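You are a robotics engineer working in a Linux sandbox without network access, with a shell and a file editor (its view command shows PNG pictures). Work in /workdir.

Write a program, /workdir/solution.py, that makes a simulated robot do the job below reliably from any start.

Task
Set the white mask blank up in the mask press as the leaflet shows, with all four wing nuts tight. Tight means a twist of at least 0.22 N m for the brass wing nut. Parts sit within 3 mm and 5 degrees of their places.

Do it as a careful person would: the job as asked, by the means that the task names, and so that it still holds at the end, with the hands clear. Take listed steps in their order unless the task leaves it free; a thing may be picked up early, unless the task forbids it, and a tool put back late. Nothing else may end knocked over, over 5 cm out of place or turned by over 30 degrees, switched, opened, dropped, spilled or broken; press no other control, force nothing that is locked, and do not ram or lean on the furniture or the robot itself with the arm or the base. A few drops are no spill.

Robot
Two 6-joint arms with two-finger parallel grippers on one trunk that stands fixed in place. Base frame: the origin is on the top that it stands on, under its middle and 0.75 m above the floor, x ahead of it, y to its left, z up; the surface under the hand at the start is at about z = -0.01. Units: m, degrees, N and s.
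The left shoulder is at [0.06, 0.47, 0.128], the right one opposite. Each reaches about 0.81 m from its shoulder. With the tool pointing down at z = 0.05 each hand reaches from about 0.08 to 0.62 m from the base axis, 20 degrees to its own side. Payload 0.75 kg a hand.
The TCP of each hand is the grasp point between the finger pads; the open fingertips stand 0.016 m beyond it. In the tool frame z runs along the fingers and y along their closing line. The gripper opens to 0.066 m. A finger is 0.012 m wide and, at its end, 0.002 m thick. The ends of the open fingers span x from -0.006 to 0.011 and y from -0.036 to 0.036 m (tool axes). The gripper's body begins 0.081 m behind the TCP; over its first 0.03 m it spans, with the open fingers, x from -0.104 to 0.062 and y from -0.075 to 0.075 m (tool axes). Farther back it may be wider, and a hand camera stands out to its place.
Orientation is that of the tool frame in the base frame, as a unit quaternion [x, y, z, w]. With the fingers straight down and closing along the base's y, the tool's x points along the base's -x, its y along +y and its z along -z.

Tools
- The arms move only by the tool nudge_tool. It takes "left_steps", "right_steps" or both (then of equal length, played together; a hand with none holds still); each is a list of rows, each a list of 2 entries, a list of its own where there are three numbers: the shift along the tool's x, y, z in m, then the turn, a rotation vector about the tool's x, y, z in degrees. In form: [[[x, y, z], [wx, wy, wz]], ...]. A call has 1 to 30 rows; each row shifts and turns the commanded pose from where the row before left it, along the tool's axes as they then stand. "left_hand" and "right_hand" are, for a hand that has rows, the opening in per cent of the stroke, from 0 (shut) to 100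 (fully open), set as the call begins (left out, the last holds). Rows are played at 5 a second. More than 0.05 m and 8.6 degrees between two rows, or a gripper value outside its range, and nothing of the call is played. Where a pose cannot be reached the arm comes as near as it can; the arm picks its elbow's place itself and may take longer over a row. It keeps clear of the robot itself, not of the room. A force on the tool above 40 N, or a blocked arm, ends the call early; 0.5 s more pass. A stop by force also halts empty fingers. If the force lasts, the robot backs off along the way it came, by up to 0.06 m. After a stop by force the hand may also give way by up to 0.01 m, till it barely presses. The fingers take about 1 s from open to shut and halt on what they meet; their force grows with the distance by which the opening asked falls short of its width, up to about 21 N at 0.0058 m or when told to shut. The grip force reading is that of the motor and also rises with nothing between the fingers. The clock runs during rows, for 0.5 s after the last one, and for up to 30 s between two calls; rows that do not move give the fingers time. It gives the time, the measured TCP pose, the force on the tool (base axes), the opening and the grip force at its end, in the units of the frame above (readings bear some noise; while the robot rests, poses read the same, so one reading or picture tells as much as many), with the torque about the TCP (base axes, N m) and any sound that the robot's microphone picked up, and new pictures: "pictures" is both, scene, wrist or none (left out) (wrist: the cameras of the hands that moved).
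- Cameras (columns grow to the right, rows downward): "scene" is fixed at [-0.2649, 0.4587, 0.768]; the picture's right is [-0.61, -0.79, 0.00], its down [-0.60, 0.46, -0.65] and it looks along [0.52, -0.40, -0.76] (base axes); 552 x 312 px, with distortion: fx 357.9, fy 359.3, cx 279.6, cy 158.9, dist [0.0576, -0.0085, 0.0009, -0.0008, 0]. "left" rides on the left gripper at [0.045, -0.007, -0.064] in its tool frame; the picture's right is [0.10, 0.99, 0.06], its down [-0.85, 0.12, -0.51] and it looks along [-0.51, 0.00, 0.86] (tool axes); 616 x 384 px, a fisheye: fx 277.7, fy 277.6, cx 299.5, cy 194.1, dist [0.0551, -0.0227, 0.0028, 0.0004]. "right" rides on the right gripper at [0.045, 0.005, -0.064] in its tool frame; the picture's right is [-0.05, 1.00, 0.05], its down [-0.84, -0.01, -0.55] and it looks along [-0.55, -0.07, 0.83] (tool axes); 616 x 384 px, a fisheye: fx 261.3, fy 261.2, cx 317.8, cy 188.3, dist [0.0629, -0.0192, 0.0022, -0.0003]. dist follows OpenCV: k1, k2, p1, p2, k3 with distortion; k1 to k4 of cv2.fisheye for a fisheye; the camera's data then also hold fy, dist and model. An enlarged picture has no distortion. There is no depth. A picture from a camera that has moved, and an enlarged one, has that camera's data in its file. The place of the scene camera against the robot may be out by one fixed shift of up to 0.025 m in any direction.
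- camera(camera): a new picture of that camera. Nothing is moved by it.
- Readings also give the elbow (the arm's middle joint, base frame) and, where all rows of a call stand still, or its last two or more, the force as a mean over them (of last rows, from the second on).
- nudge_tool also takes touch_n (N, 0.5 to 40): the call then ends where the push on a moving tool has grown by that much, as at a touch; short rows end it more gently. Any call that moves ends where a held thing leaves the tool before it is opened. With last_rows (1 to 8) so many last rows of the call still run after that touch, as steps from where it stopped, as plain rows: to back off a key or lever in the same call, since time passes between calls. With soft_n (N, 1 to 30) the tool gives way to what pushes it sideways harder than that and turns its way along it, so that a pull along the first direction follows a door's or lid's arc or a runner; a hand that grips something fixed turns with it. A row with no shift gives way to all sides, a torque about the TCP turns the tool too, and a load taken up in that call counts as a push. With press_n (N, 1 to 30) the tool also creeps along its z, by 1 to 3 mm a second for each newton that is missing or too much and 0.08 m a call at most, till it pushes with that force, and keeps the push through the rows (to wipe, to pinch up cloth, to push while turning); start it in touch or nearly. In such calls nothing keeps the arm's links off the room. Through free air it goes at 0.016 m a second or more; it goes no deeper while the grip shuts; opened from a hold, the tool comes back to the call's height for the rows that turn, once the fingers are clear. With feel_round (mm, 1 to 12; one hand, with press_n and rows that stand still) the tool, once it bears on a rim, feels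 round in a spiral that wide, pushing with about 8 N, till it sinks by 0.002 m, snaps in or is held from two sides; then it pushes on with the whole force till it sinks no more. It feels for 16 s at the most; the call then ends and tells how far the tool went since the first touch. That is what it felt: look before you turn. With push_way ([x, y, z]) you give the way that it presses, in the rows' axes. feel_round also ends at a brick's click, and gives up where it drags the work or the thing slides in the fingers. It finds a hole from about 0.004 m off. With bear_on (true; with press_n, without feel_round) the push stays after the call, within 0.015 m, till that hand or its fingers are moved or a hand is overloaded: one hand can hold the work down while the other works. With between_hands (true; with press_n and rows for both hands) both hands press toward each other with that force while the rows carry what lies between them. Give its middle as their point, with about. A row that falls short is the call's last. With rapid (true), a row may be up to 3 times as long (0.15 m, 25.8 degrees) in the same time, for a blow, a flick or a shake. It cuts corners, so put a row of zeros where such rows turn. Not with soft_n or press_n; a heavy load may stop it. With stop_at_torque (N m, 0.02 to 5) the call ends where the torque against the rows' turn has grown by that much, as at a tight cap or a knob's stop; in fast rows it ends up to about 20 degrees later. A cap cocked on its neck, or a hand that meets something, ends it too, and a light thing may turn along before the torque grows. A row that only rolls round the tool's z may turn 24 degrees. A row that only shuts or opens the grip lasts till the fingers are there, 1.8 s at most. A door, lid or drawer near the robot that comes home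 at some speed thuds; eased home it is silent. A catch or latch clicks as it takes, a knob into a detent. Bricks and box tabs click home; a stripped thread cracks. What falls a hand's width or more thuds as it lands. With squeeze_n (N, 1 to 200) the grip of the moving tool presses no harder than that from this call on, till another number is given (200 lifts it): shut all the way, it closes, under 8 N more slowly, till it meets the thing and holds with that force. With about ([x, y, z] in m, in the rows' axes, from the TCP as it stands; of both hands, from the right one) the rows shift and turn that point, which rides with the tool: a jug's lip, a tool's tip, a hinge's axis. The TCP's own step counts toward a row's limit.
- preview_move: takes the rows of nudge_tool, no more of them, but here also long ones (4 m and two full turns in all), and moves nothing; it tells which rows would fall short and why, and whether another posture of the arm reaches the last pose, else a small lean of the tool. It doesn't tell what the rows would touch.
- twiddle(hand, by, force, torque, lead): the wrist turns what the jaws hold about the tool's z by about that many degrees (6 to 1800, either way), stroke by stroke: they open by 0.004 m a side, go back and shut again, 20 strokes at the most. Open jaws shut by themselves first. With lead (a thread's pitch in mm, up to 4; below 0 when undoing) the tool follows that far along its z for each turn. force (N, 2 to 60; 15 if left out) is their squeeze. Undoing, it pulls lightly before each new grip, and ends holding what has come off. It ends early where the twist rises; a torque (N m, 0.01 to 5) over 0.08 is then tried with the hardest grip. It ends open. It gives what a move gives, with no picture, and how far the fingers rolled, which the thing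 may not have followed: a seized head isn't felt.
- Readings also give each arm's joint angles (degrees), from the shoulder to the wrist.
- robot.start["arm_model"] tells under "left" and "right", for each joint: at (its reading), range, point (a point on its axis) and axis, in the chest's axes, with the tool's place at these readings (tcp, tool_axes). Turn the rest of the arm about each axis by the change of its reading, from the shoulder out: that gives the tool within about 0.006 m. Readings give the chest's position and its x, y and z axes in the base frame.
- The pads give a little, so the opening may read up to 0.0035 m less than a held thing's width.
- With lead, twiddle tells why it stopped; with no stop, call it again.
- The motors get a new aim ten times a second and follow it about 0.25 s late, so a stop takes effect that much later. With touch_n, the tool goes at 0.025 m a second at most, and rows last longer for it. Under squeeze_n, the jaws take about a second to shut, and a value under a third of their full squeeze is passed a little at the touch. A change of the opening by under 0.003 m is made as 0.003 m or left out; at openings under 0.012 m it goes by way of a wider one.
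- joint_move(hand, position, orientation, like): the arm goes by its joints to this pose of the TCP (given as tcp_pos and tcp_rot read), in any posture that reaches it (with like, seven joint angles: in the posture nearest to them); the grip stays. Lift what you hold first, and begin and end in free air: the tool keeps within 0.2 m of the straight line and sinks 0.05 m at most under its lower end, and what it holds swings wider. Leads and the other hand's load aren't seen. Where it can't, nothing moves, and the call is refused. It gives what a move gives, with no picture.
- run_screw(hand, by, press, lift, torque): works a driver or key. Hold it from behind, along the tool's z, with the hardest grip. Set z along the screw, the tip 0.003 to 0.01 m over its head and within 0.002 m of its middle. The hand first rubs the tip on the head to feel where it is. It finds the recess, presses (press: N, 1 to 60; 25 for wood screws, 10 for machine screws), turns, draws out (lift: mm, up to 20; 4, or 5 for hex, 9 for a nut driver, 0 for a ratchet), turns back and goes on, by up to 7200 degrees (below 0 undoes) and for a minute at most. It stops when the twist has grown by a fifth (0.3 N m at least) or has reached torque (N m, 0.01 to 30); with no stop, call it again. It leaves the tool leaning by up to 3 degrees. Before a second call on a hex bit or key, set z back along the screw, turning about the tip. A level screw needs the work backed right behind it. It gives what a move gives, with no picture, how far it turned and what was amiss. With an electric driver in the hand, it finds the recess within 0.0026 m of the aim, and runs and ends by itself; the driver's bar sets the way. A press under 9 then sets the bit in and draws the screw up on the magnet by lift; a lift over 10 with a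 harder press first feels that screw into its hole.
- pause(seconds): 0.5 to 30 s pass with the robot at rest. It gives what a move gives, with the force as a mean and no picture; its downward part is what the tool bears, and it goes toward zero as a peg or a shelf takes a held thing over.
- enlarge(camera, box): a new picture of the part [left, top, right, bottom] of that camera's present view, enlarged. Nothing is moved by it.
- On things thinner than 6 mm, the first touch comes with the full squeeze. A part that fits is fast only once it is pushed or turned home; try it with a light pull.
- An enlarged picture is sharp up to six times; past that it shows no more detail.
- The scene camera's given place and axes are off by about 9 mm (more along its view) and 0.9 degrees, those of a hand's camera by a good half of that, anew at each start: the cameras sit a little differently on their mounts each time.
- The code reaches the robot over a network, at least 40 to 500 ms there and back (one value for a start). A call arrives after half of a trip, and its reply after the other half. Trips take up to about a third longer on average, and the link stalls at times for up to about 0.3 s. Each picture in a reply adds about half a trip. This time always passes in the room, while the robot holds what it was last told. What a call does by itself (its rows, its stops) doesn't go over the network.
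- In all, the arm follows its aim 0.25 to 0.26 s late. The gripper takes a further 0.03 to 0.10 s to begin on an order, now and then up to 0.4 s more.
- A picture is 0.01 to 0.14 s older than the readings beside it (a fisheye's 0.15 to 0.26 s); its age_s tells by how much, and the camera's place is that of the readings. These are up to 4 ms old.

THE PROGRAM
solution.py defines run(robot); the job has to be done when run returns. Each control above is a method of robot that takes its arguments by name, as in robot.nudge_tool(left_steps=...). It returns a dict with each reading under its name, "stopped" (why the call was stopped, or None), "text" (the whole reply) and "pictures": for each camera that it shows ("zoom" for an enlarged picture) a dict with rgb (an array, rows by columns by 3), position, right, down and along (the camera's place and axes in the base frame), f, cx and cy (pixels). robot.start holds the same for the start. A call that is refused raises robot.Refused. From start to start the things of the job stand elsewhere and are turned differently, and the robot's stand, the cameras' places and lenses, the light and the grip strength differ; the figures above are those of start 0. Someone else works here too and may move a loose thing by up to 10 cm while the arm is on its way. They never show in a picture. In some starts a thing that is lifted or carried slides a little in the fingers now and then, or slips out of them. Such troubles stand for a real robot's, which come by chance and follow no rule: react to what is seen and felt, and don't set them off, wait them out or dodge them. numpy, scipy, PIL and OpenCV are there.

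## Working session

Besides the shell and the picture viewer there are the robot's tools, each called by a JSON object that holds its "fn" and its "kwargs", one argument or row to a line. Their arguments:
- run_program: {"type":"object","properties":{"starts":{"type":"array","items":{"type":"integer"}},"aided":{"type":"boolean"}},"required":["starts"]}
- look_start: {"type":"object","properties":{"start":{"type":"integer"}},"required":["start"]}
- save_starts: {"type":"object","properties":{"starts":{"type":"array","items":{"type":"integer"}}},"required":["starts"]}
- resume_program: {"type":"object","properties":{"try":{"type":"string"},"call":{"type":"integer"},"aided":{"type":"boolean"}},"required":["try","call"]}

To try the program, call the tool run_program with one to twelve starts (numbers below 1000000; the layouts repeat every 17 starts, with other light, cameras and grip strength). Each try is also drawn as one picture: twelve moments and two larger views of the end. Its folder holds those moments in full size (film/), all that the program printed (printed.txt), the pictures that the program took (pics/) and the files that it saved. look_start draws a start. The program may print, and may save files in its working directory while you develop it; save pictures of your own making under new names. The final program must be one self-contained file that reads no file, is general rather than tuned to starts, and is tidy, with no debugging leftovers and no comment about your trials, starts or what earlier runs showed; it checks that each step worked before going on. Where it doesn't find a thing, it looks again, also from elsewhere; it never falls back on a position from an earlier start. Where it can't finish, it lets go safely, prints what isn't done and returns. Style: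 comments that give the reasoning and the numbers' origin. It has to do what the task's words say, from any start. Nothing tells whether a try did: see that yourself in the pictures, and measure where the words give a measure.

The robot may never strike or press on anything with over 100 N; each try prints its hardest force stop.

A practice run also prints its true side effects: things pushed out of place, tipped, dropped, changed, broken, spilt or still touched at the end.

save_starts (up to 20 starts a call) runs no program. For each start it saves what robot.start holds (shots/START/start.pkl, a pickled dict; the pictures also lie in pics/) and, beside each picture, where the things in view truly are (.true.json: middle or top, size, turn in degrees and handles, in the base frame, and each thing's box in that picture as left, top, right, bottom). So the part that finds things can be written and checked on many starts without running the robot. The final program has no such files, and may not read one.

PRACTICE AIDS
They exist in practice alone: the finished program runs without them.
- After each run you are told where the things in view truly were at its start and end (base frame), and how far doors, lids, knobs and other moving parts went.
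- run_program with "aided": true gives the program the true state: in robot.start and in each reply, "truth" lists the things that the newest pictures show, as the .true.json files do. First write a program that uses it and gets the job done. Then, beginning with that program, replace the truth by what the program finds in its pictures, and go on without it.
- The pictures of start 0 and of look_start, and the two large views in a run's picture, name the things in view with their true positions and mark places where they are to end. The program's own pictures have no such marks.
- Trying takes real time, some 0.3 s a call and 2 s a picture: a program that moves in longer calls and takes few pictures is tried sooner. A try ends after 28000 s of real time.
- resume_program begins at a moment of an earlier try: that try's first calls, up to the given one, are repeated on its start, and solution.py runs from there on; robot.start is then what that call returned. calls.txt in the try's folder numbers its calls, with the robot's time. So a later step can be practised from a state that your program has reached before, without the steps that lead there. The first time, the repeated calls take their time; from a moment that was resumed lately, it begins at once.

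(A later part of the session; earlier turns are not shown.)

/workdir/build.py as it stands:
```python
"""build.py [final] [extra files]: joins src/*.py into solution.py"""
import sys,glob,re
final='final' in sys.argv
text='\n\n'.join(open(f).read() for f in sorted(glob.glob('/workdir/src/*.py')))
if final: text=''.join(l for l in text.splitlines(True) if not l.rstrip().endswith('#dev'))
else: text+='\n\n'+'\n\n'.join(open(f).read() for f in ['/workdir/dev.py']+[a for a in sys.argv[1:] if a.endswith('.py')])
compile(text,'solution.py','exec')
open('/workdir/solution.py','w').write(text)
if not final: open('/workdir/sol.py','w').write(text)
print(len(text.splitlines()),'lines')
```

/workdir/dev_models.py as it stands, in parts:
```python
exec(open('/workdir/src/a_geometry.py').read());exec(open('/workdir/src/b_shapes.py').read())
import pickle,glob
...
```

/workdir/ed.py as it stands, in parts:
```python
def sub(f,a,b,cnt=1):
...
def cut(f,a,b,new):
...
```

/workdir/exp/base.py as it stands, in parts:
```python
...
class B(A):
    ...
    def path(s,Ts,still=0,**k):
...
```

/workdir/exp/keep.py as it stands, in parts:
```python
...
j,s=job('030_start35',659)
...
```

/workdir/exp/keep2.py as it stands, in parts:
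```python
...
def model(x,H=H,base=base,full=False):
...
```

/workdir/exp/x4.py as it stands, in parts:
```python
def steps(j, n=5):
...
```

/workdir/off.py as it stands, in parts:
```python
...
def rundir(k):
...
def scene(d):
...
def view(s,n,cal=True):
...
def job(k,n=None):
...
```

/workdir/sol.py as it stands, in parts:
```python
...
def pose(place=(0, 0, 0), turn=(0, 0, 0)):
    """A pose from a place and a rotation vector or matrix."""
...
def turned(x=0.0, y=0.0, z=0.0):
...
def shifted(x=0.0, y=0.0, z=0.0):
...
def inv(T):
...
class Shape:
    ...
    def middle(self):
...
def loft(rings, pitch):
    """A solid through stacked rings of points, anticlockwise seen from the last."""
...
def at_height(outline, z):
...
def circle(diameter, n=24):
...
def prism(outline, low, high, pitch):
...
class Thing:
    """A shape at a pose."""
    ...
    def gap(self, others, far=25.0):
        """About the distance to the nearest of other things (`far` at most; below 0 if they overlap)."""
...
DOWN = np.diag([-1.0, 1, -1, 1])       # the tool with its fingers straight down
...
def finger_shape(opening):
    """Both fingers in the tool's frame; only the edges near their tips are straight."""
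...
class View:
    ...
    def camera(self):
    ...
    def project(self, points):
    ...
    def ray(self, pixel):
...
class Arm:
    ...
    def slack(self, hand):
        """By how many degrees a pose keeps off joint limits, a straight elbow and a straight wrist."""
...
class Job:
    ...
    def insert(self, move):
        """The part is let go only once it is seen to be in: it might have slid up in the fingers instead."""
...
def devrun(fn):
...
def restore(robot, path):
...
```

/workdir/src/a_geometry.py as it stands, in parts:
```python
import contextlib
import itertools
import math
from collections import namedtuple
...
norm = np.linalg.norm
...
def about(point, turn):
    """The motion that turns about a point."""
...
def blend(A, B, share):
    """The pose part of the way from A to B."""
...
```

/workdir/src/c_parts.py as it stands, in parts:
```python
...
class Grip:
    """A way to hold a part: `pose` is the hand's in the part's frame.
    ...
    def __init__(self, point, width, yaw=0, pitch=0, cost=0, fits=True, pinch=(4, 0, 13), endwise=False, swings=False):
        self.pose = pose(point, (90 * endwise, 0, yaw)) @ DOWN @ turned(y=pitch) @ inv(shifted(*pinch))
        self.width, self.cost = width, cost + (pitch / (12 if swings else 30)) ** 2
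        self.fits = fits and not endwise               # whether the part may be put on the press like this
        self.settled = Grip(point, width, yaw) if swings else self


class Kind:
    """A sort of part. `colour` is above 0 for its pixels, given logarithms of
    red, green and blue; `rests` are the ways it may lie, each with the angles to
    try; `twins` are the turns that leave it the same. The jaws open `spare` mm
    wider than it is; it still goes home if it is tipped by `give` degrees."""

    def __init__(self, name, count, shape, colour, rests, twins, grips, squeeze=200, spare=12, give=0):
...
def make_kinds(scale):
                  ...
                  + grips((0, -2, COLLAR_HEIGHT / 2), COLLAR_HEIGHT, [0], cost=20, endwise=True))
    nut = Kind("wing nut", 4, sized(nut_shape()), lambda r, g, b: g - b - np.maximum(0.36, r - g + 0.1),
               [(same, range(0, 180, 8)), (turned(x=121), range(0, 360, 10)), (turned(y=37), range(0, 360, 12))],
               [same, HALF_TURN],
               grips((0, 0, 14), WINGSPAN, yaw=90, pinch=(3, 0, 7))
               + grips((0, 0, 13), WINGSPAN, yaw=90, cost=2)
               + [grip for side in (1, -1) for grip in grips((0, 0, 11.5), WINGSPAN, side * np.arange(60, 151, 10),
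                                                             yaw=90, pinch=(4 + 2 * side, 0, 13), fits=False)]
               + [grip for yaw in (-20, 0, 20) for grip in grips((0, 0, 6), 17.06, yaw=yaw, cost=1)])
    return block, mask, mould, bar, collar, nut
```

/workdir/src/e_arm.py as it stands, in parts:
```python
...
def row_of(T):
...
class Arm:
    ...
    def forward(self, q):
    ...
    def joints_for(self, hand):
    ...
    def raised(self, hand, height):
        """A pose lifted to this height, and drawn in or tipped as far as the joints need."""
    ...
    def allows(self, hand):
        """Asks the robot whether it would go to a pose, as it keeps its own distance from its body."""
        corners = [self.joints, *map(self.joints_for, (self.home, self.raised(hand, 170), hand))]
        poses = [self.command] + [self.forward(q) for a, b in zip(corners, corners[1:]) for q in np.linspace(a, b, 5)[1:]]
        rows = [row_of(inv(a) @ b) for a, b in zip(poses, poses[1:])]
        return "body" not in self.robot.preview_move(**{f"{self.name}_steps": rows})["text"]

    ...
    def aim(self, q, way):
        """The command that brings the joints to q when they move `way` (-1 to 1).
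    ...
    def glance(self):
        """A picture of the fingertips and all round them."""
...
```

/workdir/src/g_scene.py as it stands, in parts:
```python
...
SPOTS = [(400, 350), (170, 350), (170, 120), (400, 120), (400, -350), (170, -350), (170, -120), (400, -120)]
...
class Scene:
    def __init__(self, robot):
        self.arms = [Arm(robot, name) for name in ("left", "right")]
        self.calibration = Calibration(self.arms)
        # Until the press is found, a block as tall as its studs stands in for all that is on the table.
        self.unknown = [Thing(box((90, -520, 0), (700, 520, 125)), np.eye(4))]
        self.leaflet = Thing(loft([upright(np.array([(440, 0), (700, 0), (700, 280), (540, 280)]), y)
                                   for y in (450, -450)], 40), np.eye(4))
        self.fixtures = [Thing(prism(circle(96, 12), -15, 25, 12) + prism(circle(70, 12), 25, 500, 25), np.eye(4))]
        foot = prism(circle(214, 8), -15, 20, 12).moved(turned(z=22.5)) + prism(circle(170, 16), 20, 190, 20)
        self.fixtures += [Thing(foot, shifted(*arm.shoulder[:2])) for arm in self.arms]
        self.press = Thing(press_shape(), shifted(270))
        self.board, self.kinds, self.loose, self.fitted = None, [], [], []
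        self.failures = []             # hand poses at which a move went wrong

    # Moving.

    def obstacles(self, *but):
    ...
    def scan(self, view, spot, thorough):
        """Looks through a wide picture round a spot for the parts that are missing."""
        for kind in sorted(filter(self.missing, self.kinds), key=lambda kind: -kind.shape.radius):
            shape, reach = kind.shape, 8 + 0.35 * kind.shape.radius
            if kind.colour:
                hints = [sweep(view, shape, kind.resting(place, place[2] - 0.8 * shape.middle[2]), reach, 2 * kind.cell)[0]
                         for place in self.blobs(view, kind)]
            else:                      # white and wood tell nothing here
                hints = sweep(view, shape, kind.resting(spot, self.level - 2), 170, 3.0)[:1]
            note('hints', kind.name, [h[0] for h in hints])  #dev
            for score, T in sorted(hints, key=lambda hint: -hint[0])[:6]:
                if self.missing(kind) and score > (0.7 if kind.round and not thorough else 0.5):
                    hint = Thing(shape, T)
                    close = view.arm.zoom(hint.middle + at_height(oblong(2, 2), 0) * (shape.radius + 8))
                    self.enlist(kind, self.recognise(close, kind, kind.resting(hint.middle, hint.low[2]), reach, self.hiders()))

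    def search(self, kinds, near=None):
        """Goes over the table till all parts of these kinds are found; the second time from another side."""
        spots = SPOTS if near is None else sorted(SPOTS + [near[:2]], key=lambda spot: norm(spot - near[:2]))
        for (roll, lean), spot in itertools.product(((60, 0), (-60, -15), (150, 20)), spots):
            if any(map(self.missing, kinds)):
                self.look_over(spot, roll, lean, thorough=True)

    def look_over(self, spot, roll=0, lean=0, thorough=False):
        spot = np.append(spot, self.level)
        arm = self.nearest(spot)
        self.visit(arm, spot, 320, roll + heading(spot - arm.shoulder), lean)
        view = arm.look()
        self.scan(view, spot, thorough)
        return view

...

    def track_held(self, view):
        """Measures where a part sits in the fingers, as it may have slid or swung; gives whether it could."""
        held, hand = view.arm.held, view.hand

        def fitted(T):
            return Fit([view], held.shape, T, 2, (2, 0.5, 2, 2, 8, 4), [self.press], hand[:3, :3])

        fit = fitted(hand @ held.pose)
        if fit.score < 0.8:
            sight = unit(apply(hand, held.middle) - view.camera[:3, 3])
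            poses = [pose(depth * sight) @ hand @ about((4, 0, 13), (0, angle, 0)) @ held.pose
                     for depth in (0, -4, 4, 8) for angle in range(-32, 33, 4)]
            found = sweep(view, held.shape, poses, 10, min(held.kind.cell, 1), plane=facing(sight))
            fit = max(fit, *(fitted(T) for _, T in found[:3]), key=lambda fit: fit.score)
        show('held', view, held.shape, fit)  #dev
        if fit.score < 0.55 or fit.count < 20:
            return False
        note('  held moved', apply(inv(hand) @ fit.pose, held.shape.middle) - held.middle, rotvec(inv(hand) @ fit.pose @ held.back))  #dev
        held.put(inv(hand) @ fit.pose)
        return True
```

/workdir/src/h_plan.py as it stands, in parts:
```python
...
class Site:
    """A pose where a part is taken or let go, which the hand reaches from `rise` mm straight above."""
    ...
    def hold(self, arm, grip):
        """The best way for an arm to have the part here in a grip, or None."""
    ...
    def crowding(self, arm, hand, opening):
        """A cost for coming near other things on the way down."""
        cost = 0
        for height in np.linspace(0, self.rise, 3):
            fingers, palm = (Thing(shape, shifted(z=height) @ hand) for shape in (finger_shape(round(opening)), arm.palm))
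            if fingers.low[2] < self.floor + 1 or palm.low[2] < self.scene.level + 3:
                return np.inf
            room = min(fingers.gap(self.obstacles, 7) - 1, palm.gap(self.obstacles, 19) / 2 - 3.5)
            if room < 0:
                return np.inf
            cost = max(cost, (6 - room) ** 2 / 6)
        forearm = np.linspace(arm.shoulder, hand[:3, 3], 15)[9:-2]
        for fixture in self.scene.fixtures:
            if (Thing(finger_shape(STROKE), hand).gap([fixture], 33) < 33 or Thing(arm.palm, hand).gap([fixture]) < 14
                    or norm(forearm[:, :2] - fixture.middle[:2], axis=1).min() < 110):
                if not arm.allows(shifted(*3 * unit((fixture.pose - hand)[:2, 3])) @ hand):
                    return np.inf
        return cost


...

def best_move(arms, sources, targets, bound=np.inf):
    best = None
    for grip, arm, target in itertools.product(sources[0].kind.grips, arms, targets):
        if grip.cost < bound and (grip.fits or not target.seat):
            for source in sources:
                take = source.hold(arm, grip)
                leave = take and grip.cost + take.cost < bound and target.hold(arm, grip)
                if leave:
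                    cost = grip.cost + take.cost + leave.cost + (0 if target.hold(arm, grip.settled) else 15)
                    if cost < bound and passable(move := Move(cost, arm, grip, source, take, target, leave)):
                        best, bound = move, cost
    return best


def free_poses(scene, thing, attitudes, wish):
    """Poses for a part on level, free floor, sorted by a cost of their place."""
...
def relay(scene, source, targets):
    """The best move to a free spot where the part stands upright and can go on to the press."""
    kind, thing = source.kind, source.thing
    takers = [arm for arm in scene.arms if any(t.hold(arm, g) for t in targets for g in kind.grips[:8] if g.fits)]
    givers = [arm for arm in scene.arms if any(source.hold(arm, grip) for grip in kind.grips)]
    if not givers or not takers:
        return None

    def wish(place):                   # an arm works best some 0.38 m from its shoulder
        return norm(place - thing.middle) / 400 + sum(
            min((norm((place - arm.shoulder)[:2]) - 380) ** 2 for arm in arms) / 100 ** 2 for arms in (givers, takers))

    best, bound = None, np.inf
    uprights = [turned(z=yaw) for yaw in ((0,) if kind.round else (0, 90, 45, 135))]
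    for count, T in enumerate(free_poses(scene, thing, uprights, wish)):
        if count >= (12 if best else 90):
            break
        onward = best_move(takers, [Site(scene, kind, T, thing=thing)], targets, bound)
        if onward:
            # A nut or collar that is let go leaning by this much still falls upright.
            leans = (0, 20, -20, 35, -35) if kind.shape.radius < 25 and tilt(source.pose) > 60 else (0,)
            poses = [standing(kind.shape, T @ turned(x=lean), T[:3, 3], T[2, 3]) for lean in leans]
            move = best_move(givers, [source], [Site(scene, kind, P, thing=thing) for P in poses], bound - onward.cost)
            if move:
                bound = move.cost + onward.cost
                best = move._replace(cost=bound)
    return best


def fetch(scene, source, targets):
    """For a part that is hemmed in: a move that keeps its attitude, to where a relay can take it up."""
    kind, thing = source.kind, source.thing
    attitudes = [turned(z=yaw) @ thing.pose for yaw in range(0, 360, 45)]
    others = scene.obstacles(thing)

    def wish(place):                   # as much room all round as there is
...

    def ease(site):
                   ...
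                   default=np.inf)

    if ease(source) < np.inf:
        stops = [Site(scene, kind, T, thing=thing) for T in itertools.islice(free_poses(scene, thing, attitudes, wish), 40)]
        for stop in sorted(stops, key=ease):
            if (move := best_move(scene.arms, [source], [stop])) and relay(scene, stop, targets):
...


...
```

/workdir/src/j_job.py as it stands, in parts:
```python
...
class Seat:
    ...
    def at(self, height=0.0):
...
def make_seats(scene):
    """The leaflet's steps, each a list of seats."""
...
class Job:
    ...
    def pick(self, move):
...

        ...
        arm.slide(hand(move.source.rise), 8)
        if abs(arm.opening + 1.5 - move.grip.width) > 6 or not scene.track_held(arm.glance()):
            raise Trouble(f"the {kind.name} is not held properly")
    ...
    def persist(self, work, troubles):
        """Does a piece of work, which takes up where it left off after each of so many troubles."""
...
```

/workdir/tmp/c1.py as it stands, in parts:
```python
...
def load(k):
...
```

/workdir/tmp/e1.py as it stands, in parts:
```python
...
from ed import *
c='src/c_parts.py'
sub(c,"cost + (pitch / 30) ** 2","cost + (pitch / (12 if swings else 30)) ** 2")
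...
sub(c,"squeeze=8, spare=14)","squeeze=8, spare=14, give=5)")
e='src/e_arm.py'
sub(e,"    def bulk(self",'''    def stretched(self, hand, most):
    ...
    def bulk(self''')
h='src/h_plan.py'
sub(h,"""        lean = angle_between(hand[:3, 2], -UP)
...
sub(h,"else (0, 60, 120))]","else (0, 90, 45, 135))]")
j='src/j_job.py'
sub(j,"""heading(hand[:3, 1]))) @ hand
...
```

View /workdir/tmp/a.png

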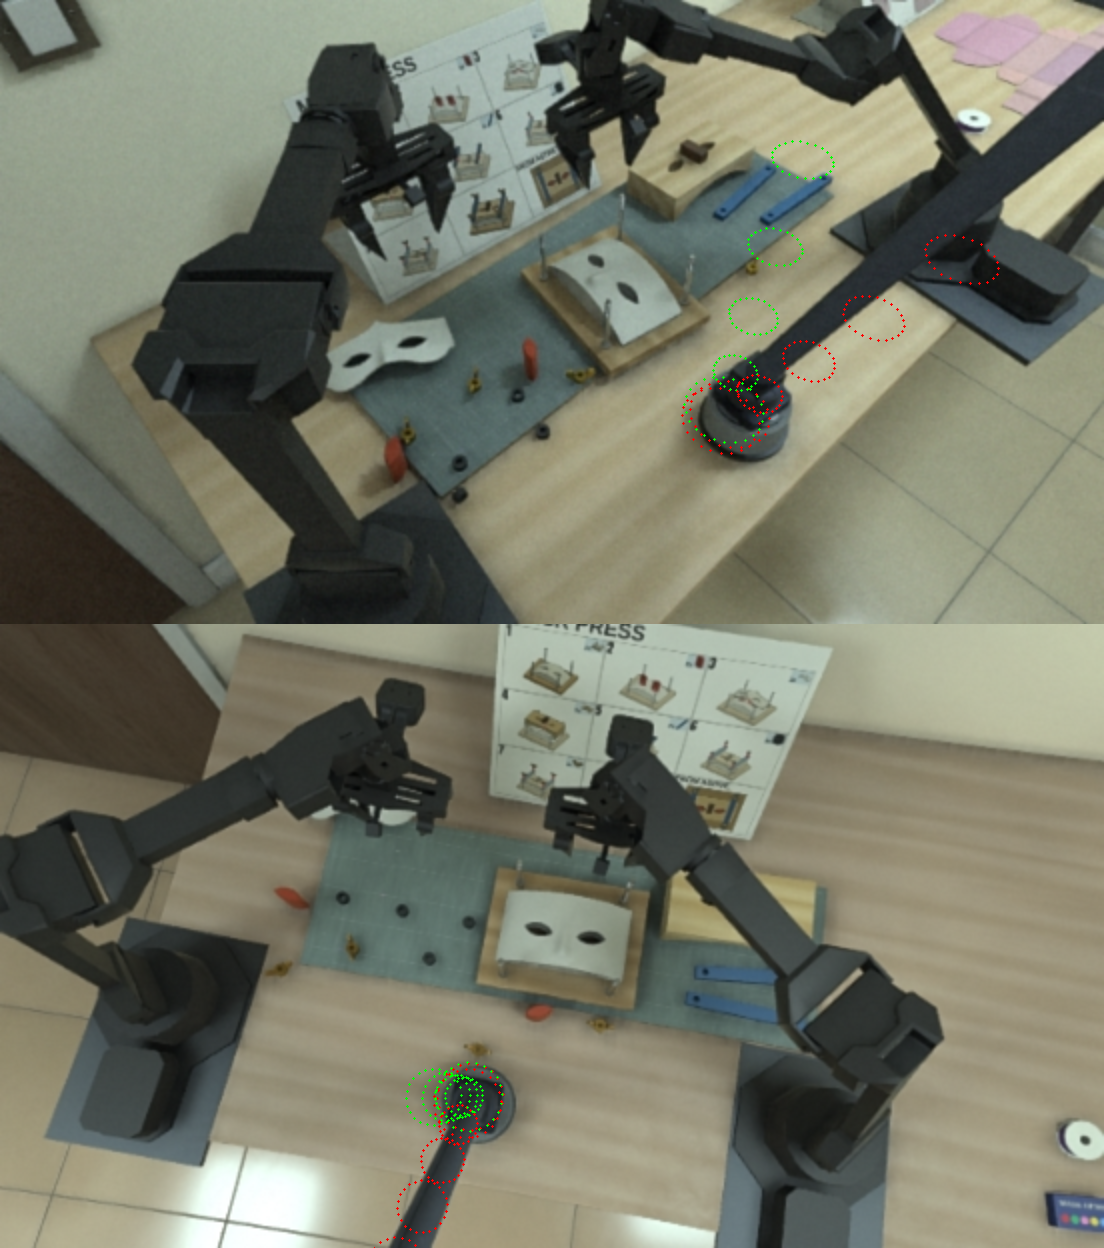

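```bash
cd /workdir && cat > exp/pole4.py <<'EOF'
import sys;sys.path.insert(0,'exp')
from keep2 import *
x=np.load('tmp/keep.npy')
t=s.loose[0];k=t.kind;a=s.arms[0];obs=[s.press,*s.fitted]
def margin(H): return model(x,(shifted(-3,-2)@H)[None],np.array([False]))[0]
for name,yaws,z,w in (('hub',(-45,-30,-15,0,15,30,45),7.5,24),('tips',(60,75,90,105,120),13,48)):
  for yaw in yaws:
    out=[]
    for roll in (0,-10,10):
      best=(-99,)
      for pitch in range(-60,61,10):
        for tw in k.twins:
          H=t.pose@tw@pose((0,0,z),(0,0,yaw))@DOWN@turned(x=roll)@turned(y=pitch)@inv(shifted(4,0,13))
          f,p=Thing(finger_shape(w),H),Thing(a.palm,H)
          if max(b.slack(H) for b in s.arms)<2 or p.low[2]<s.level+3 or min(f.gap(obs)-1,p.gap(obs)-7)<0: continue
          m=min(margin(shifted(z=h)@H) for h in (0,20,40))
          best=max(best,(round(m),pitch,round(f.low[2]-t.low[2],1),round(p.gap(obs)),''.join(b.name[0] for b in s.arms if b.slack(H)>2)))
      out.append(' '.join(map(str,best)))
    print(name,yaw,' | '.join(out))
EOF
./py exp/pole4.py
```

```text
hub -45 0 0 5.2 22 lr | 7 -40 0.6 9 l | 8 20 1.8 9 lr
hub -30 6 30 2.9 10 lr | 1 -30 1.2 19 l | 6 30 1.2 22 l
hub -15 0 30 2.9 18 l | -8 -20 1.8 25 lr | -7 10 2.6 25 r
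hub 0 -5 20 3.6 24 r | -5 30 0.9 21 l | -9 30 0.9 9 lr
hub 15 -10 20 3.6 25 lr | -9 20 1.6 25 r | -13 -20 1.6 20 lr
hub 30 -13 -10 4.4 9 lr | -13 10 2.4 25 lr | -11 -20 1.6 25 lr
hub 45 -10 10 4.4 14 lr | -12 20 1.7 8 lr | -12 -40 0.4 25 l
tips 60 -7 -10 9.9 19 lr | -6 10 5.9 14 lr | -9 -20 5.1 14 lr
tips 75 -1 -10 10.0 14 lr | 1 0 6.7 25 lr | -5 -10 5.9 12 lr
tips 90 -8 -10 10.0 14 lr | 4 -10 5.9 15 lr | -3 -10 6.0 13 lr
tips 105 -16 20 9.1 25 lr | 12 -20 5.2 16 lr | -9 -10 5.7 10 lr
tips 120 4 10 9.8 14 lr | 3 -20 5.3 16 lr | 16 20 5.3 10 lr
```

```bash
cd /workdir && sed -i 's/obs=\[s.press,\*s.fitted\]/obs=[s.press,*[f for f in s.fitted if s.kinds.index(f.kind)<int(sys.argv[1])]]/' exp/pole4.py && ./py exp/pole4.py 5; echo; ./py exp/pole4.py 0
```

```text
hub -45 0 0 5.2 22 lr | 7 -40 0.6 9 l | 8 20 1.8 9 lr
hub -30 6 30 2.9 10 lr | 1 -30 1.2 19 l | 6 30 1.2 22 l
hub -15 0 30 2.9 18 l | -8 -20 1.8 25 lr | -7 10 2.6 25 r
hub 0 -5 20 3.6 24 r | -5 30 0.9 21 l | -9 30 0.9 9 lr
hub 15 -10 20 3.6 25 lr | -9 20 1.6 25 r | -13 -20 1.6 20 lr
hub 30 -13 -10 4.4 9 lr | -13 10 2.4 25 lr | -11 -20 1.6 25 lr
hub 45 -10 10 4.4 14 lr | -12 20 1.7 8 lr | -8 0 3.2 10 lr
tips 60 -7 -10 9.9 19 lr | -6 10 5.9 14 lr | -9 -20 5.1 18 lr
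tips 75 -1 -10 10.0 14 lr | 1 0 6.7 25 lr | -5 -10 5.9 12 lr
tips 90 -8 -10 10.0 15 lr | 4 -10 5.9 15 lr | -3 -10 6.0 17 lr
tips 105 -16 20 9.1 25 lr | 12 -20 5.2 17 lr | 7 10 6.0 7 lr
tips 120 9 -20 9.0 8 lr | 3 -20 5.3 17 lr | 16 20 5.3 11 lr

hub -45 13 30 2.9 8 lr | 7 -30 1.1 18 lr | 13 30 1.1 17 lr
hub -30 6 30 2.9 24 lr | 3 0 3.2 10 lr | 6 30 1.2 25 l
hub -15 0 30 2.9 25 l | 1 10 2.3 12 lr | -4 0 3.2 12 l
hub 0 -5 20 3.6 25 r | -4 10 2.3 13 lr | -8 10 2.3 13 lr
hub 15 -10 20 3.6 25 lr | -6 -30 0.9 8 r | -12 30 0.9 8 lr
hub 30 -12 -40 2.4 16 lr | -12 -10 2.3 10 lr | -11 -20 1.6 25 lr
hub 45 -10 10 4.4 21 lr | -12 20 1.7 14 lr | -8 10 2.3 11 lr
tips 60 -4 10 9.9 16 lr | -4 20 5.1 9 lr | -5 -10 5.8 8 lr
tips 75 -1 -10 10.0 23 lr | 1 0 6.7 25 lr | -3 -20 5.0 16 lr
tips 90 -8 -10 10.0 18 lr | 4 -10 5.9 25 lr | -3 -10 6.0 18 lr
tips 105 8 -20 9.0 15 lr | 12 -20 5.2 22 lr | 18 20 5.2 13 lr
tips 120 16 20 9.0 11 lr | 8 0 6.5 11 lr | 16 20 5.3 16 lr
```

```bash
cd /workdir && cat > tmp/e.py <<'EOF'
import sys;sys.path.insert(0,'/workdir')
from ed import *
sub('src/a_geometry.py','import contextlib\n','import contextlib\nimport copy\n')
sub('src/c_parts.py','''        self.settled = Grip(point, width, yaw) if swings else self
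''','''        self.settled = Grip(point, width, yaw) if swings else self

    def askew(self, roll, yaw):
        """The same grip a little out of square, for tight corners; the part may turn square as the jaws shut."""
        grip = copy.copy(self)
        grip.pose = self.pose @ about((4, 0, 13), (roll, 0, yaw))
        grip.cost += (abs(roll) + abs(yaw)) / 3
        return grip
''')
sub('src/c_parts.py','grips((0, 0, 6), 17.06','grips((0, 0, 7), 17.06')
cut('src/e_arm.py','        corners = [self.joints, *map(self.joints_for, (self.home','        rows = [row_of(inv(a) @ b)','''        path = [*np.linspace(self.joints, self.joints_for(self.home), 5)]
        descent = [self.joints_for(blend(self.raised(hand, 170), hand, share)) for share in np.linspace(0, 1, 15)]
        path += [*np.linspace(path[-1], descent[0], 5)[1:-1], *descent]
        poses = [self.command] + [self.forward(self.aim(q, 0)) for q in path]
''')
sub('src/g_scene.py','''        self.fixtures = [Thing(prism(circle(96, 12), -15, 25, 12) + prism(circle(70, 12), 25, 500, 25), np.eye(4))]
''','''        # The robot's own body: the trunk, which leans back from a hinge on a round foot, and the arms' feet.
        trunk = loft([at_height(circle(60, 12) - (back, 0), z) for back, z in ((0, 110), (120, 500))], 25)
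        self.fixtures = [Thing(prism(circle(96, 12), -15, 25, 12) + prism(circle(70, 12), 25, 110, 15) + trunk, np.eye(4))]
''')
sub('src/h_plan.py','fixture.middle[:2], axis=1)','fixture.pose[:2, 3], axis=1)')
sub('src/h_plan.py','''def best_move(arms, sources, targets, bound=np.inf):
    best = None
    for grip, arm, target in itertools.product(sources[0].kind.grips, arms, targets):''','''def best_move(arms, sources, targets, bound=np.inf, grips=None):
    best = None
    for grip, arm, target in itertools.product(grips or sources[0].kind.grips, arms, targets):''')
cut('src/h_plan.py','    if ease(source) < np.inf:','    return None\n\n\ndef plan','''    for skews in ([(0, 0)], list(itertools.product((0, -11, 11), (0, -15, 15)))[1:]):
        grips = [grip.askew(*skew) for grip in kind.grips for skew in skews]
        if grips := [grip for grip in grips if any(source.hold(arm, grip) for arm in scene.arms)]:
            for stop in sorted(stops, key=ease):
                if (move := best_move(scene.arms, [source], [stop], grips=grips)) and relay(scene, stop, targets):
                    return move
''')
sub('src/h_plan.py','''    for skews in''','''    stops = [Site(scene, kind, T, thing=thing) for T in itertools.islice(free_poses(scene, thing, attitudes, wish), 40)]
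    for skews in''')
sub('src/g_scene.py','def track_held(self, view):','def track_held(self, view, *guesses):')
sub('src/g_scene.py','        fit = fitted(hand @ held.pose)\n','        fit = max((fitted(hand @ T) for T in (held.pose, *guesses)), key=lambda fit: fit.score)\n')
sub('src/j_job.py','not scene.track_held(arm.glance()):','not scene.track_held(arm.glance(), inv(move.grip.settled.pose)):')
EOF
cat ed.py; python3 tmp/e.py && cat > exp/x22.py <<'EOF'
def x22(robot):
    j = restore(robot, '/workdir/runs/030_start35/cp659.pkl'); s = j.scene; j.steps = make_seats(s)
    for seats in j.steps:
        for x in seats: x.part = next((t for t in s.fitted if norm(t.pose[:2, 3] - x.at()[:2, 3]) < 4 and t.kind is x.kind), None)
    j.persist(partial(j.fill, j.steps[-1]), 3)
run = devrun(x22)
EOF
python3 build.py exp/x22.py; grep -n "def allows" -A 10 src/e_arm.py
```

```text
def sub(f,a,b,cnt=1):
    s=open(f).read(); assert a in s,(f,a); open(f,'w').write(s.replace(a,b,cnt))
def cut(f,a,b,new):
    s=open(f).read(); i=s.index(a); j=s.index(b,i) if b else len(s); open(f,'w').write(s[:i]+new+s[j:])
2099 lines
147:    def allows(self, hand):
148-        """Asks the robot whether it would go to a pose, as it keeps its own distance from its body."""
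149-        path = [*np.linspace(self.joints, self.joints_for(self.home), 5)]
150-        descent = [self.joints_for(blend(self.raised(hand, 170), hand, share)) for share in np.linspace(0, 1, 15)]
151-        path += [*np.linspace(path[-1], descent[0], 5)[1:-1], *descent]
152-        poses = [self.command] + [self.forward(self.aim(q, 0)) for q in path]
153-        rows = [row_of(inv(a) @ b) for a, b in zip(poses, poses[1:])]
154-        return "body" not in self.robot.preview_move(**{f"{self.name}_steps": rows})["text"]
155-
156-    # Motion.
157-
```

{"fn": "resume_program", "kwargs": {
  "try": "030_start35",
  "call": 659
}}

```text
start 35: the program ran to its end; ended at 881 s after 59 calls; force stops 0; side effects: none; picture: runs/033_start35/film.png
truly, at the start (base frame, m): mask press middle [0.265, -0.074, 0.066], turned -88.0 degrees; red eye block middle [0.24, 0.339, 0.026], turned -96.0 degrees; red eye block middle [0.144, -0.061, 0.026], turned 112.0 degrees; white mask blank middle [0.426, 0.286, 0.022], turned -83.0 degrees; wooden top mould middle [0.355, -0.319, 0.044], turned 92.0 degrees; blue clamp bar middle [0.266, -0.363, 0.014], turned -172.0 degrees; blue clamp bar middle [0.213, -0.356, 0.014], turned 179.0 degrees; black collar middle [0.261, 0.073, 0.013], turned -4.0 degrees; black collar middle [0.258, 0.177, 0.013], turned -100.0 degrees; black collar middle [0.193, 0.119, 0.013], turned 65.0 degrees; black collar middle [0.259, 0.27, 0.013], turned -52.0 degrees; brass wing nut middle [0.075, 0.017, 0.01], turned 87.0 degrees; brass wing nut middle [0.134, 0.333, 0.01], turned 128.0 degrees; brass wing nut middle [0.185, 0.235, 0.018], turned 23.0 degrees; brass wing nut middle [0.147, -0.153, 0.01], turned 90.0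 degrees; press project board middle [0.288, -0.074, 0.003], turned -88.0 degrees
truly, at the end (base frame, m): mask press middle [0.265, -0.074, 0.066], turned -88.0 degrees; red eye block middle [0.259, -0.036, 0.055], turned 81.0 degrees; red eye block middle [0.262, -0.114, 0.055], turned 103.0 degrees; wooden top mould middle [0.265, -0.075, 0.073], turned -88.0 degrees; blue clamp bar middle [0.267, -0.155, 0.093], turned 92.0 degrees; blue clamp bar middle [0.263, 0.006, 0.094], turned -88.0 degrees; black collar middle [0.339, -0.151, 0.104], turned 45.0 degrees; black collar middle [0.334, 0.009, 0.105], turned 19.0 degrees; black collar middle [0.191, 0.003, 0.105], turned -141.0 degrees; black collar middle [0.196, -0.156, 0.104], turned 9.0 degrees; brass wing nut middle [0.34, -0.152, 0.129], turned -89.0 degrees; brass wing nut middle [0.334, 0.008, 0.129], turned -88.0 degrees; brass wing nut middle [0.19, 0.003, 0.129], turned -88.0 degrees; brass wing nut middle [0.196, -0.157, 0.129], turned 91.0 degrees; press project board middle [0.288, -0.074, 0.003], turned -88.0 degrees; press leaflet middle [0.576, -0.12, 0.131], turned -89.0 degrees
```

```bash
cd /workdir && cut -c1-200 runs/033*/log.txt | head -60
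```

```text
   5s c676 PLAN wing nut right 6.20 from [78. 19. 11.] to [ 344.1 -145.5  119.7] yaw -87.3 tilt 0.1 seat w 17.90 lean 20.00 3.62 1.14
   9s c680 v2 rec_nut[0.89] r score 0.89 n 157 [77.9 18.9 -0.6] yaw 88.3 tilt 1.8
   9s c680   examine [-0.21 -0.6  -0.88] 0.89 [77.9 18.9 -0.6] yaw 88.3 tilt 1.8
  11s c683 settle 3 [0.46 0.49 0.06]
  12s c685 v3 near r score 0.87 n 167 [77.5 18.5 -0.1] yaw 88.1 tilt 0.5
  12s c685   examine [-0.09 -0.06  0.17] 0.86 [77.7 18.7 -0.4] yaw 88.1 tilt 0.9
  13s c687 settle 1 [0.79 0.   0.1 ]
  15s c688 gripped 15.70 17.90 33.00
  18s c691 v4 held r score 0.87 n 129 [78.5 18.4 36.5] yaw 90.2 tilt 1.9
  18s c691   held moved [0.04 0.1  1.04] [-0.87 -1.2  -2.36]
  28s c695 v5 held r score 0.83 n 129 [ 344.1 -145.1  138.3] yaw -86.7 tilt 1.0
  28s c695   held moved [0.14 0.09 1.8 ] [ 0.37 -0.97 -0.38]
  28s c695 v5 whole r score 0.83 n 84 [269.  -69.6  11. ] yaw -87.2 tilt 0.1
  28s c695 v5 press r score 0.77 n 62 [269.  -69.2  11.5] yaw -87.1 tilt 0.1
  28s c695   press moved [-0.    0.36  0.   -0.   -0.    0.2 ]
  29s c696 settle 1 [-0.58  0.44 -0.04]
  30s c698 v6 held r score 0.87 n 130 [ 343.9 -145.1  130.3] yaw -87.3 tilt 1.0
  30s c698   held moved [-0.05  0.01  0.11] [-0.18 -0.97  0.05]
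  30s c698 v6 whole r score 0.82 n 83 [268.9 -69.6  11. ] yaw -87.1 tilt 0.0
  31s c698 v6 press r score 0.81 n 62 [268.9 -69.5  11.4] yaw -87.0 tilt 0.1
  31s c698   press moved [ 0.36 -0.08  0.   -0.    0.    0.05]
  37s c706 settle 8 [-0.43 -0.02 -0.44]
  38s c707   lower 5.82 [-0.49 -0.16  6.01] [-0.2  0.2  4.1]
  42s c708   lower 2.01 [0.18 0.57 3.12] [2.3 0.2 5.1]
  45s c709   lower 1.05 [-0.02  0.73  3.05] [ 2.3 -0.7  7.2]
  48s c710   lower 0.05 [-0.34 -0.03  2.5 ] [1.3 0.7 7.8]
  51s c711   lower 0.05 [-0.47  0.01  2.55] [-0.8  0.7  6.3]
  55s c713 v7 held r score 0.82 n 131 [ 344.9 -145.6  118.5] yaw -86.9 tilt 1.6
  55s c713   held moved [-0.2  -0.14  0.6 ] [-1.   -1.47 -0.36]
  55s c713 v7 whole r score 0.85 n 75 [269.3 -69.6  11. ] yaw -87.0 tilt 0.0
  55s c713 v7 press r score 0.86 n 56 [269.2 -69.6  11.5] yaw -87.0 tilt 0.1
  55s c713   press moved [ 0.08  0.32  0.   -0.    0.    0.04]
  61s c718 v8 whole r score 0.67 n 176 [269.3 -69.6  11. ] yaw -87.4 tilt 0.1
  61s c718 v8 press r score 0.96 n 29 [269.5 -69.4  11.4] yaw -87.3 tilt 0.1
  61s c718   press moved [-0.16  0.27  0.   -0.   -0.   -0.28]
  61s c718 v8 seated r score 0.80 n 172 [ 344.5 -145.5  118. ] yaw -88.4 tilt 1.2
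  61s c718 SEATED wing nut [-0.27 -0.46  1.32 -1.25  0.02 -1.18] 0.80
  61s c718 CHECKPOINT 718
  61s c718 END cpu 1.75
```

```bash
cd /workdir && sed 's/    j.persist/    s.kinds[-1].grips = [g for g in s.kinds[-1].grips if g.width > 30]\n    j.persist/' exp/x22.py > exp/x23.py && python3 build.py exp/x23.py
```

```text
2100 lines
```

{"fn": "resume_program", "kwargs": {
  "try": "030_start35",
  "call": 659
}}

```text
start 35: the program ran to its end; ended at 1084 s after 144 calls; force stops 0; side effects: none; picture: runs/034_start35/film.png
truly, at the start (base frame, m): mask press middle [0.265, -0.074, 0.066], turned -88.0 degrees; red eye block middle [0.24, 0.339, 0.026], turned -96.0 degrees; red eye block middle [0.144, -0.061, 0.026], turned 112.0 degrees; white mask blank middle [0.426, 0.286, 0.022], turned -83.0 degrees; wooden top mould middle [0.355, -0.319, 0.044], turned 92.0 degrees; blue clamp bar middle [0.266, -0.363, 0.014], turned -172.0 degrees; blue clamp bar middle [0.213, -0.356, 0.014], turned 179.0 degrees; black collar middle [0.261, 0.073, 0.013], turned -4.0 degrees; black collar middle [0.258, 0.177, 0.013], turned -100.0 degrees; black collar middle [0.193, 0.119, 0.013], turned 65.0 degrees; black collar middle [0.259, 0.27, 0.013], turned -52.0 degrees; brass wing nut middle [0.075, 0.017, 0.01], turned 87.0 degrees; brass wing nut middle [0.134, 0.333, 0.01], turned 128.0 degrees; brass wing nut middle [0.185, 0.235, 0.018], turned 23.0 degrees; brass wing nut middle [0.147, -0.153, 0.01], turned 90.0 degrees; press project board middle [0.288, -0.074, 0.003], turned -88.0 degrees
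truly, at the end (base frame, m): mask press middle [0.265, -0.074, 0.066], turned -88.0 degrees; red eye block middle [0.259, -0.036, 0.055], turned 81.0 degrees; red eye block middle [0.262, -0.114, 0.055], turned 103.0 degrees; wooden top mould middle [0.265, -0.075, 0.073], turned -88.0 degrees; blue clamp bar middle [0.267, -0.155, 0.093], turned 92.0 degrees; blue clamp bar middle [0.263, 0.006, 0.094], turned -88.0 degrees; black collar middle [0.339, -0.151, 0.104], turned 45.0 degrees; black collar middle [0.334, 0.009, 0.105], turned 19.0 degrees; black collar middle [0.191, 0.003, 0.105], turned -141.0 degrees; black collar middle [0.196, -0.156, 0.104], turned 9.0 degrees; brass wing nut middle [0.075, 0.017, 0.01], turned 87.0 degrees; brass wing nut middle [0.334, 0.008, 0.129], turned -88.0 degrees; brass wing nut middle [0.19, 0.003, 0.129], turned -88.0 degrees; brass wing nut middle [0.196, -0.157, 0.129], turned 91.0 degrees; press project board middle [0.288, -0.074, 0.003], turned -88.0 degrees; press leaflet middle [0.576, -0.12, 0.131], turned -89.0 degrees
Traceback (most recent call last):
  File "solution.py", line 2058, in run
    try: fn(Spy(robot))
         ~~^^^^^^^^^^^^
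  File "solution.py", line 2099, in x22
    j.persist(partial(j.fill, j.steps[-1]), 3)
    ~~~~~~~~~^^^^^^^^^^^^^^^^^^^^^^^^^^^^^^^^^
  File "solution.py", line 1938, in persist
    return work()
  File "solution.py", line 1957, in fill
    raise Trouble(f"no {kind.name} was found within reach")
<run_path>.Trouble: no wing nut was found within reach
```

```bash
cd /workdir && grep -v "press\|whole\|lower" runs/034*/log.txt | cut -c1-200 | head -50
```

```text
   3s c660 TROUBLE no wing nut was found within reach
  13s c670 hints wing nut []
  15s c672 hints wing nut []
  17s c674 hints wing nut []
  20s c676 hints wing nut []
  24s c679 hints wing nut []
  26s c681 hints wing nut []
  28s c683 hints wing nut []
  30s c685 hints wing nut []
  35s c688 hints wing nut []
  37s c690 hints wing nut []
  39s c692 hints wing nut []
  41s c694 hints wing nut []
  45s c697 hints wing nut []
  47s c699 hints wing nut []
  49s c701 hints wing nut [0.54]
  50s c703 v18 rec_nut[0.91_0.51_0.62_0.50] r score 0.91 n 143 [77.9 19.  -0.9] yaw 88.3 tilt 0.7
  50s c703 FOUND wing nut [77.81 19.06  9.74] [77.9 19.  -0.9] yaw 88.3 tilt 0.7
  52s c703 TROUBLE no wing nut was found within reach
  61s c711 hints wing nut []
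  63s c713 hints wing nut []
  66s c715 hints wing nut []
  68s c717 hints wing nut []
  72s c720 hints wing nut []
  74s c722 hints wing nut []
  76s c724 hints wing nut []
  78s c726 hints wing nut []
  82s c729 hints wing nut []
  85s c731 hints wing nut []
  87s c733 hints wing nut []
  89s c735 hints wing nut []
  93s c738 hints wing nut []
  96s c740 hints wing nut []
  98s c742 hints wing nut [0.50]
 100s c744 v35 rec_nut[0.91_0.54_0.65_0.46] r score 0.91 n 126 [78.  18.5 -0.4] yaw 88.3 tilt 0.7
 100s c744 FOUND wing nut [77.91 18.57 10.27] [78.  18.5 -0.4] yaw 88.3 tilt 0.7
 101s c744 TROUBLE no wing nut was found within reach
 113s c752 hints wing nut []
 116s c754 hints wing nut []
 118s c756 hints wing nut []
 121s c758 hints wing nut []
 126s c761 hints wing nut []
 128s c763 hints wing nut []
 132s c765 hints wing nut []
 134s c767 hints wing nut []
 140s c770 hints wing nut []
 142s c772 hints wing nut []
 145s c774 hints wing nut []
 148s c776 hints wing nut []
 152s c779 hints wing nut []
```

```bash
cd /workdir && cat > exp/pole5.py <<'EOF'
import sys;sys.path.insert(0,'exp')
from keep2 import *
x=np.load('tmp/keep.npy')
t=s.loose[0];k=t.kind;obs=[s.press,*s.fitted]
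def margin(H): return model(x,(shifted(-3,-2)@H)[None],np.array([False]))[0]
out=[]
for a in s.arms:
  for g in k.grips:
    for sk in itertools.product((0,-11,11),(0,-15,15)):
      for tw in k.twins:
        H=t.pose@tw@g.askew(*sk).pose
        if a.slack(H)<2 or H[2,2]>-.45: continue
        f,p=Thing(finger_shape(round(g.width+6)),H),Thing(a.palm,H)
        if f.low[2]-t.low[2]<1 or p.gap(obs)<2: continue
        out.append((round(min(margin(shifted(z=h)@H) for h in (0,20,40))),a.name,round(g.width),sk,round(f.gap(s.fixtures)),round(p.gap(s.fixtures)),round(p.gap(obs)),H[:3,2].round(2).tolist()))
for o in sorted(out)[::-1][:24]: print(*o)
EOF
./py exp/pole5.py; cat > tmp/v.py <<'EOF'
from off import *
j,s=job('030_start35',659);s.d=rundir('034*');ims=[]
for n in (3,4,5,8,9,12,13,16,17):
    v=view(s,n);im=v.rgb[:,:,::-1].copy();p=v.project(np.array([78,19,10.]));cv2.circle(im,tuple(p.astype(int)),18,(0,0,255),1);ims.append(im);print(n,p,v.camera[:3,3],v.ray(p))
cv2.imwrite('tmp/a.png',np.vstack([np.hstack([ims[2],ims[4]]),np.hstack([ims[6],ims[8]])]))
EOF
./py tmp/v.py
```

```text
10 right 41 (11, -15) 25 1 5 [-0.16, -0.18, -0.97]
10 right 41 (-11, -15) 25 -6 9 [-0.33, -0.18, -0.93]
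10 left 41 (11, -15) 25 -2 5 [-0.16, -0.18, -0.97]
10 left 41 (-11, -15) 25 -6 9 [-0.33, -0.18, -0.93]
9 left 18 (-11, 15) 22 25 5 [-0.41, -0.5, -0.76]
8 right 41 (-11, -15) 25 -8 9 [-0.33, -0.18, -0.93]
8 right 18 (0, 15) 19 11 15 [-0.2, -0.46, -0.87]
8 left 41 (-11, -15) 25 -8 9 [-0.33, -0.18, -0.93]
8 left 18 (0, 15) 19 8 15 [-0.2, -0.46, -0.87]
8 left 18 (-11, 15) 22 25 8 [-0.46, -0.61, -0.65]
7 right 41 (11, -15) 24 -1 6 [-0.16, -0.18, -0.97]
7 left 41 (11, -15) 24 -4 6 [-0.16, -0.18, -0.97]
4 right 41 (-11, 0) 21 -19 19 [-0.19, -0.18, -0.96]
4 left 41 (-11, 0) 21 -19 15 [-0.19, -0.18, -0.96]
4 left 18 (11, 15) 18 25 9 [-0.46, -0.61, -0.65]
4 left 18 (11, 15) 17 25 5 [-0.41, -0.5, -0.76]
3 right 41 (11, -15) 23 -13 9 [0.01, -0.19, -0.98]
3 right 41 (-11, 0) 20 -18 17 [-0.19, -0.18, -0.96]
3 right 18 (-11, 15) 6 3 3 [-0.18, 0.1, -0.98]
3 left 41 (11, -15) 23 -16 9 [0.01, -0.19, -0.98]
3 left 41 (-11, 0) 20 -18 15 [-0.19, -0.18, -0.96]
3 left 18 (-11, 15) 6 3 3 [-0.18, 0.1, -0.98]
2 right 41 (11, -15) 21 -14 9 [0.01, -0.19, -0.98]
2 right 41 (-11, 15) 14 5 17 [-0.21, -0.18, -0.96]
3 [ 77.35 200.57] [363.57 419.23 322.78] [-0.49 -0.69 -0.54]
4 [179.66 255.19] [131.12 419.87 321.59] [-0.1  -0.79 -0.61]
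5 [215.95 144.35] [129.9  183.34 320.79] [-0.15 -0.46 -0.87]
8 [ 365.21 -164.12] [ 132.65 -284.57  320.48] [-0.12  0.69 -0.71]
9 [287.56 -46.91] [128.42 -50.73 320.1 ] [-0.16  0.22 -0.96]
12 [ 229.16 -162.38] [184.93 224.88 302.78] [-0.29 -0.55 -0.78]
13 [340.79  -0.44] [138.81  23.06 316.98] [-0.19 -0.01 -0.98]
16 [485.71 262.79] [ 186.17 -356.05  330.82] [-0.21  0.74 -0.63]
17 [436.11 143.75] [ 140.86 -157.53  326.65] [-0.17  0.48 -0.86]
```

View /workdir/tmp/a.png

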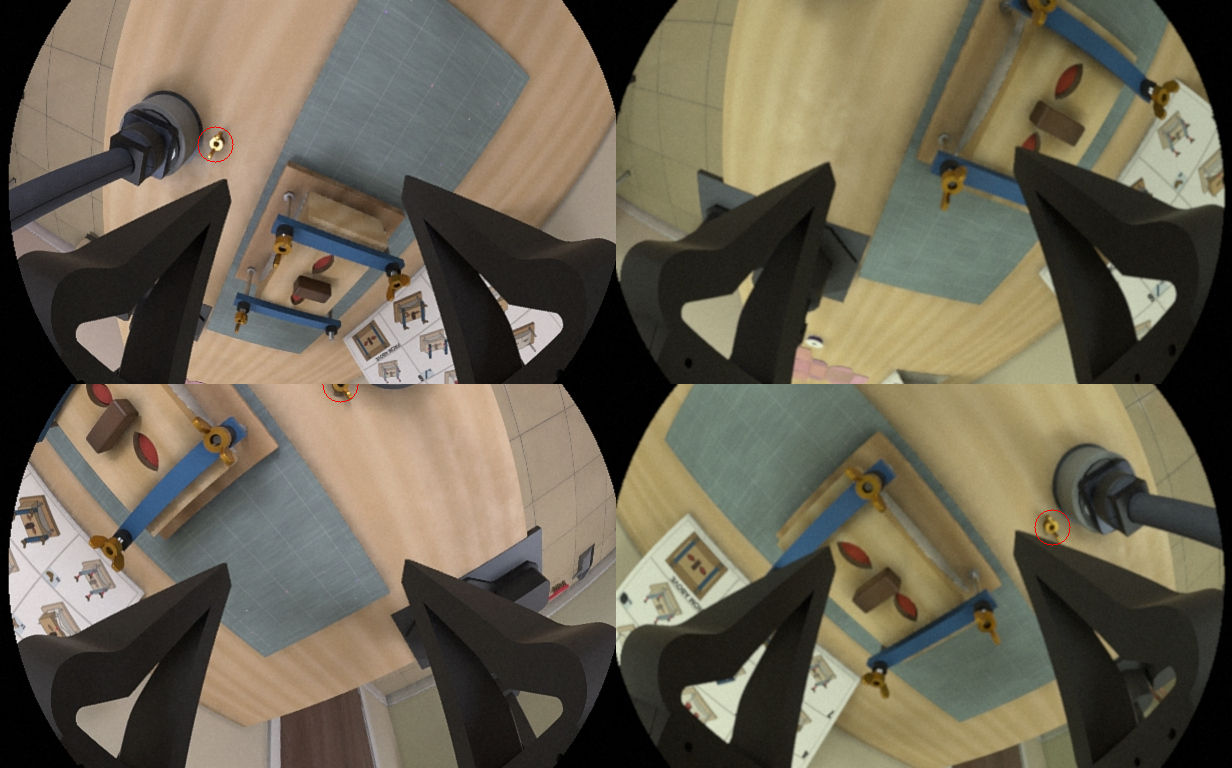

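```bash
cd /workdir && cat > tmp/e.py <<'EOF'
import sys;sys.path.insert(0,'/workdir')
from ed import *
cut('src/g_scene.py','''        """Goes over the table till all''','    def look_over','''        """Goes over the table, up to three times, till all parts of these kinds are found."""
        spots = SPOTS if near is None else sorted(SPOTS + [near[:2]], key=lambda spot: norm(spot - near[:2]))
        for _ in range(3):
            roll, lean = next(self.sides)
            for spot in spots:
                if not any(map(self.missing, kinds)):
                    return
                self.look_over(spot, roll, lean, thorough=True)

''')
sub('src/g_scene.py','''        self.failures = []             # hand poses at which a move went wrong
''','''        self.failures = []             # hand poses at which a move went wrong
        # A roll and a lean for each round of a search: from one side a part may be hidden, or glint.
        self.sides = zip(itertools.cycle((60, -60, 150, 20, -120)), itertools.cycle((0, -15, 20, 5)))
''')
sub('src/g_scene.py','score > (0.7 if kind.round and not thorough else 0.5)','score > (0.4 if thorough else 0.7 if kind.round else 0.5)')
EOF
python3 tmp/e.py; sed 's/    j.persist/    _a = Arm.allows; Arm.allows = lambda self, hand: _a(self, shifted(-7) @ hand)\n    j.persist/; s/, 3)$/, 1)/' exp/x22.py > exp/x23.py && python3 build.py exp/x23.py
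```

```text
2105 lines
```

{"fn": "resume_program", "kwargs": {
  "try": "030_start35",
  "call": 659
}}

```text
start 35: the program ran to its end; ended at 899 s after 145 calls; force stops 0; side effects: none; picture: runs/035_start35/film.png
truly, at the start (base frame, m): mask press middle [0.265, -0.074, 0.066], turned -88.0 degrees; red eye block middle [0.24, 0.339, 0.026], turned -96.0 degrees; red eye block middle [0.144, -0.061, 0.026], turned 112.0 degrees; white mask blank middle [0.426, 0.286, 0.022], turned -83.0 degrees; wooden top mould middle [0.355, -0.319, 0.044], turned 92.0 degrees; blue clamp bar middle [0.266, -0.363, 0.014], turned -172.0 degrees; blue clamp bar middle [0.213, -0.356, 0.014], turned 179.0 degrees; black collar middle [0.261, 0.073, 0.013], turned -4.0 degrees; black collar middle [0.258, 0.177, 0.013], turned -100.0 degrees; black collar middle [0.193, 0.119, 0.013], turned 65.0 degrees; black collar middle [0.259, 0.27, 0.013], turned -52.0 degrees; brass wing nut middle [0.075, 0.017, 0.01], turned 87.0 degrees; brass wing nut middle [0.134, 0.333, 0.01], turned 128.0 degrees; brass wing nut middle [0.185, 0.235, 0.018], turned 23.0 degrees; brass wing nut middle [0.147, -0.153, 0.01], turned 90.0 degrees; press project board middle [0.288, -0.074, 0.003], turned -88.0 degrees
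truly, at the end (base frame, m): mask press middle [0.265, -0.074, 0.066], turned -88.0 degrees; red eye block middle [0.259, -0.036, 0.055], turned 81.0 degrees; red eye block middle [0.262, -0.114, 0.055], turned 103.0 degrees; wooden top mould middle [0.265, -0.075, 0.073], turned -88.0 degrees; blue clamp bar middle [0.267, -0.155, 0.093], turned 92.0 degrees; blue clamp bar middle [0.263, 0.006, 0.094], turned -88.0 degrees; black collar middle [0.334, 0.009, 0.105], turned 19.0 degrees; black collar middle [0.191, 0.003, 0.105], turned -141.0 degrees; black collar middle [0.196, -0.156, 0.104], turned 9.0 degrees; brass wing nut middle [0.075, 0.017, 0.01], turned 87.0 degrees; brass wing nut middle [0.334, 0.008, 0.129], turned -88.0 degrees; brass wing nut middle [0.19, 0.003, 0.129], turned -88.0 degrees; brass wing nut middle [0.196, -0.157, 0.129], turned 91.0 degrees; press project board middle [0.288, -0.074, 0.003], turned -88.0 degrees; press leaflet middle [0.576, -0.12, 0.131], turned -89.0 degrees
Traceback (most recent call last):
  File "solution.py", line 2063, in run
    try: fn(Spy(robot))
         ~~^^^^^^^^^^^^
  File "solution.py", line 2104, in x22
    j.persist(partial(j.fill, j.steps[-1]), 1)
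    ~~~~~~~~~^^^^^^^^^^^^^^^^^^^^^^^^^^^^^^^^^
  File "solution.py", line 1943, in persist
    return work()
  File "solution.py", line 1962, in fill
    raise Trouble(f"no {kind.name} was found within reach")
<run_path>.Trouble: no wing nut was found within reach
```

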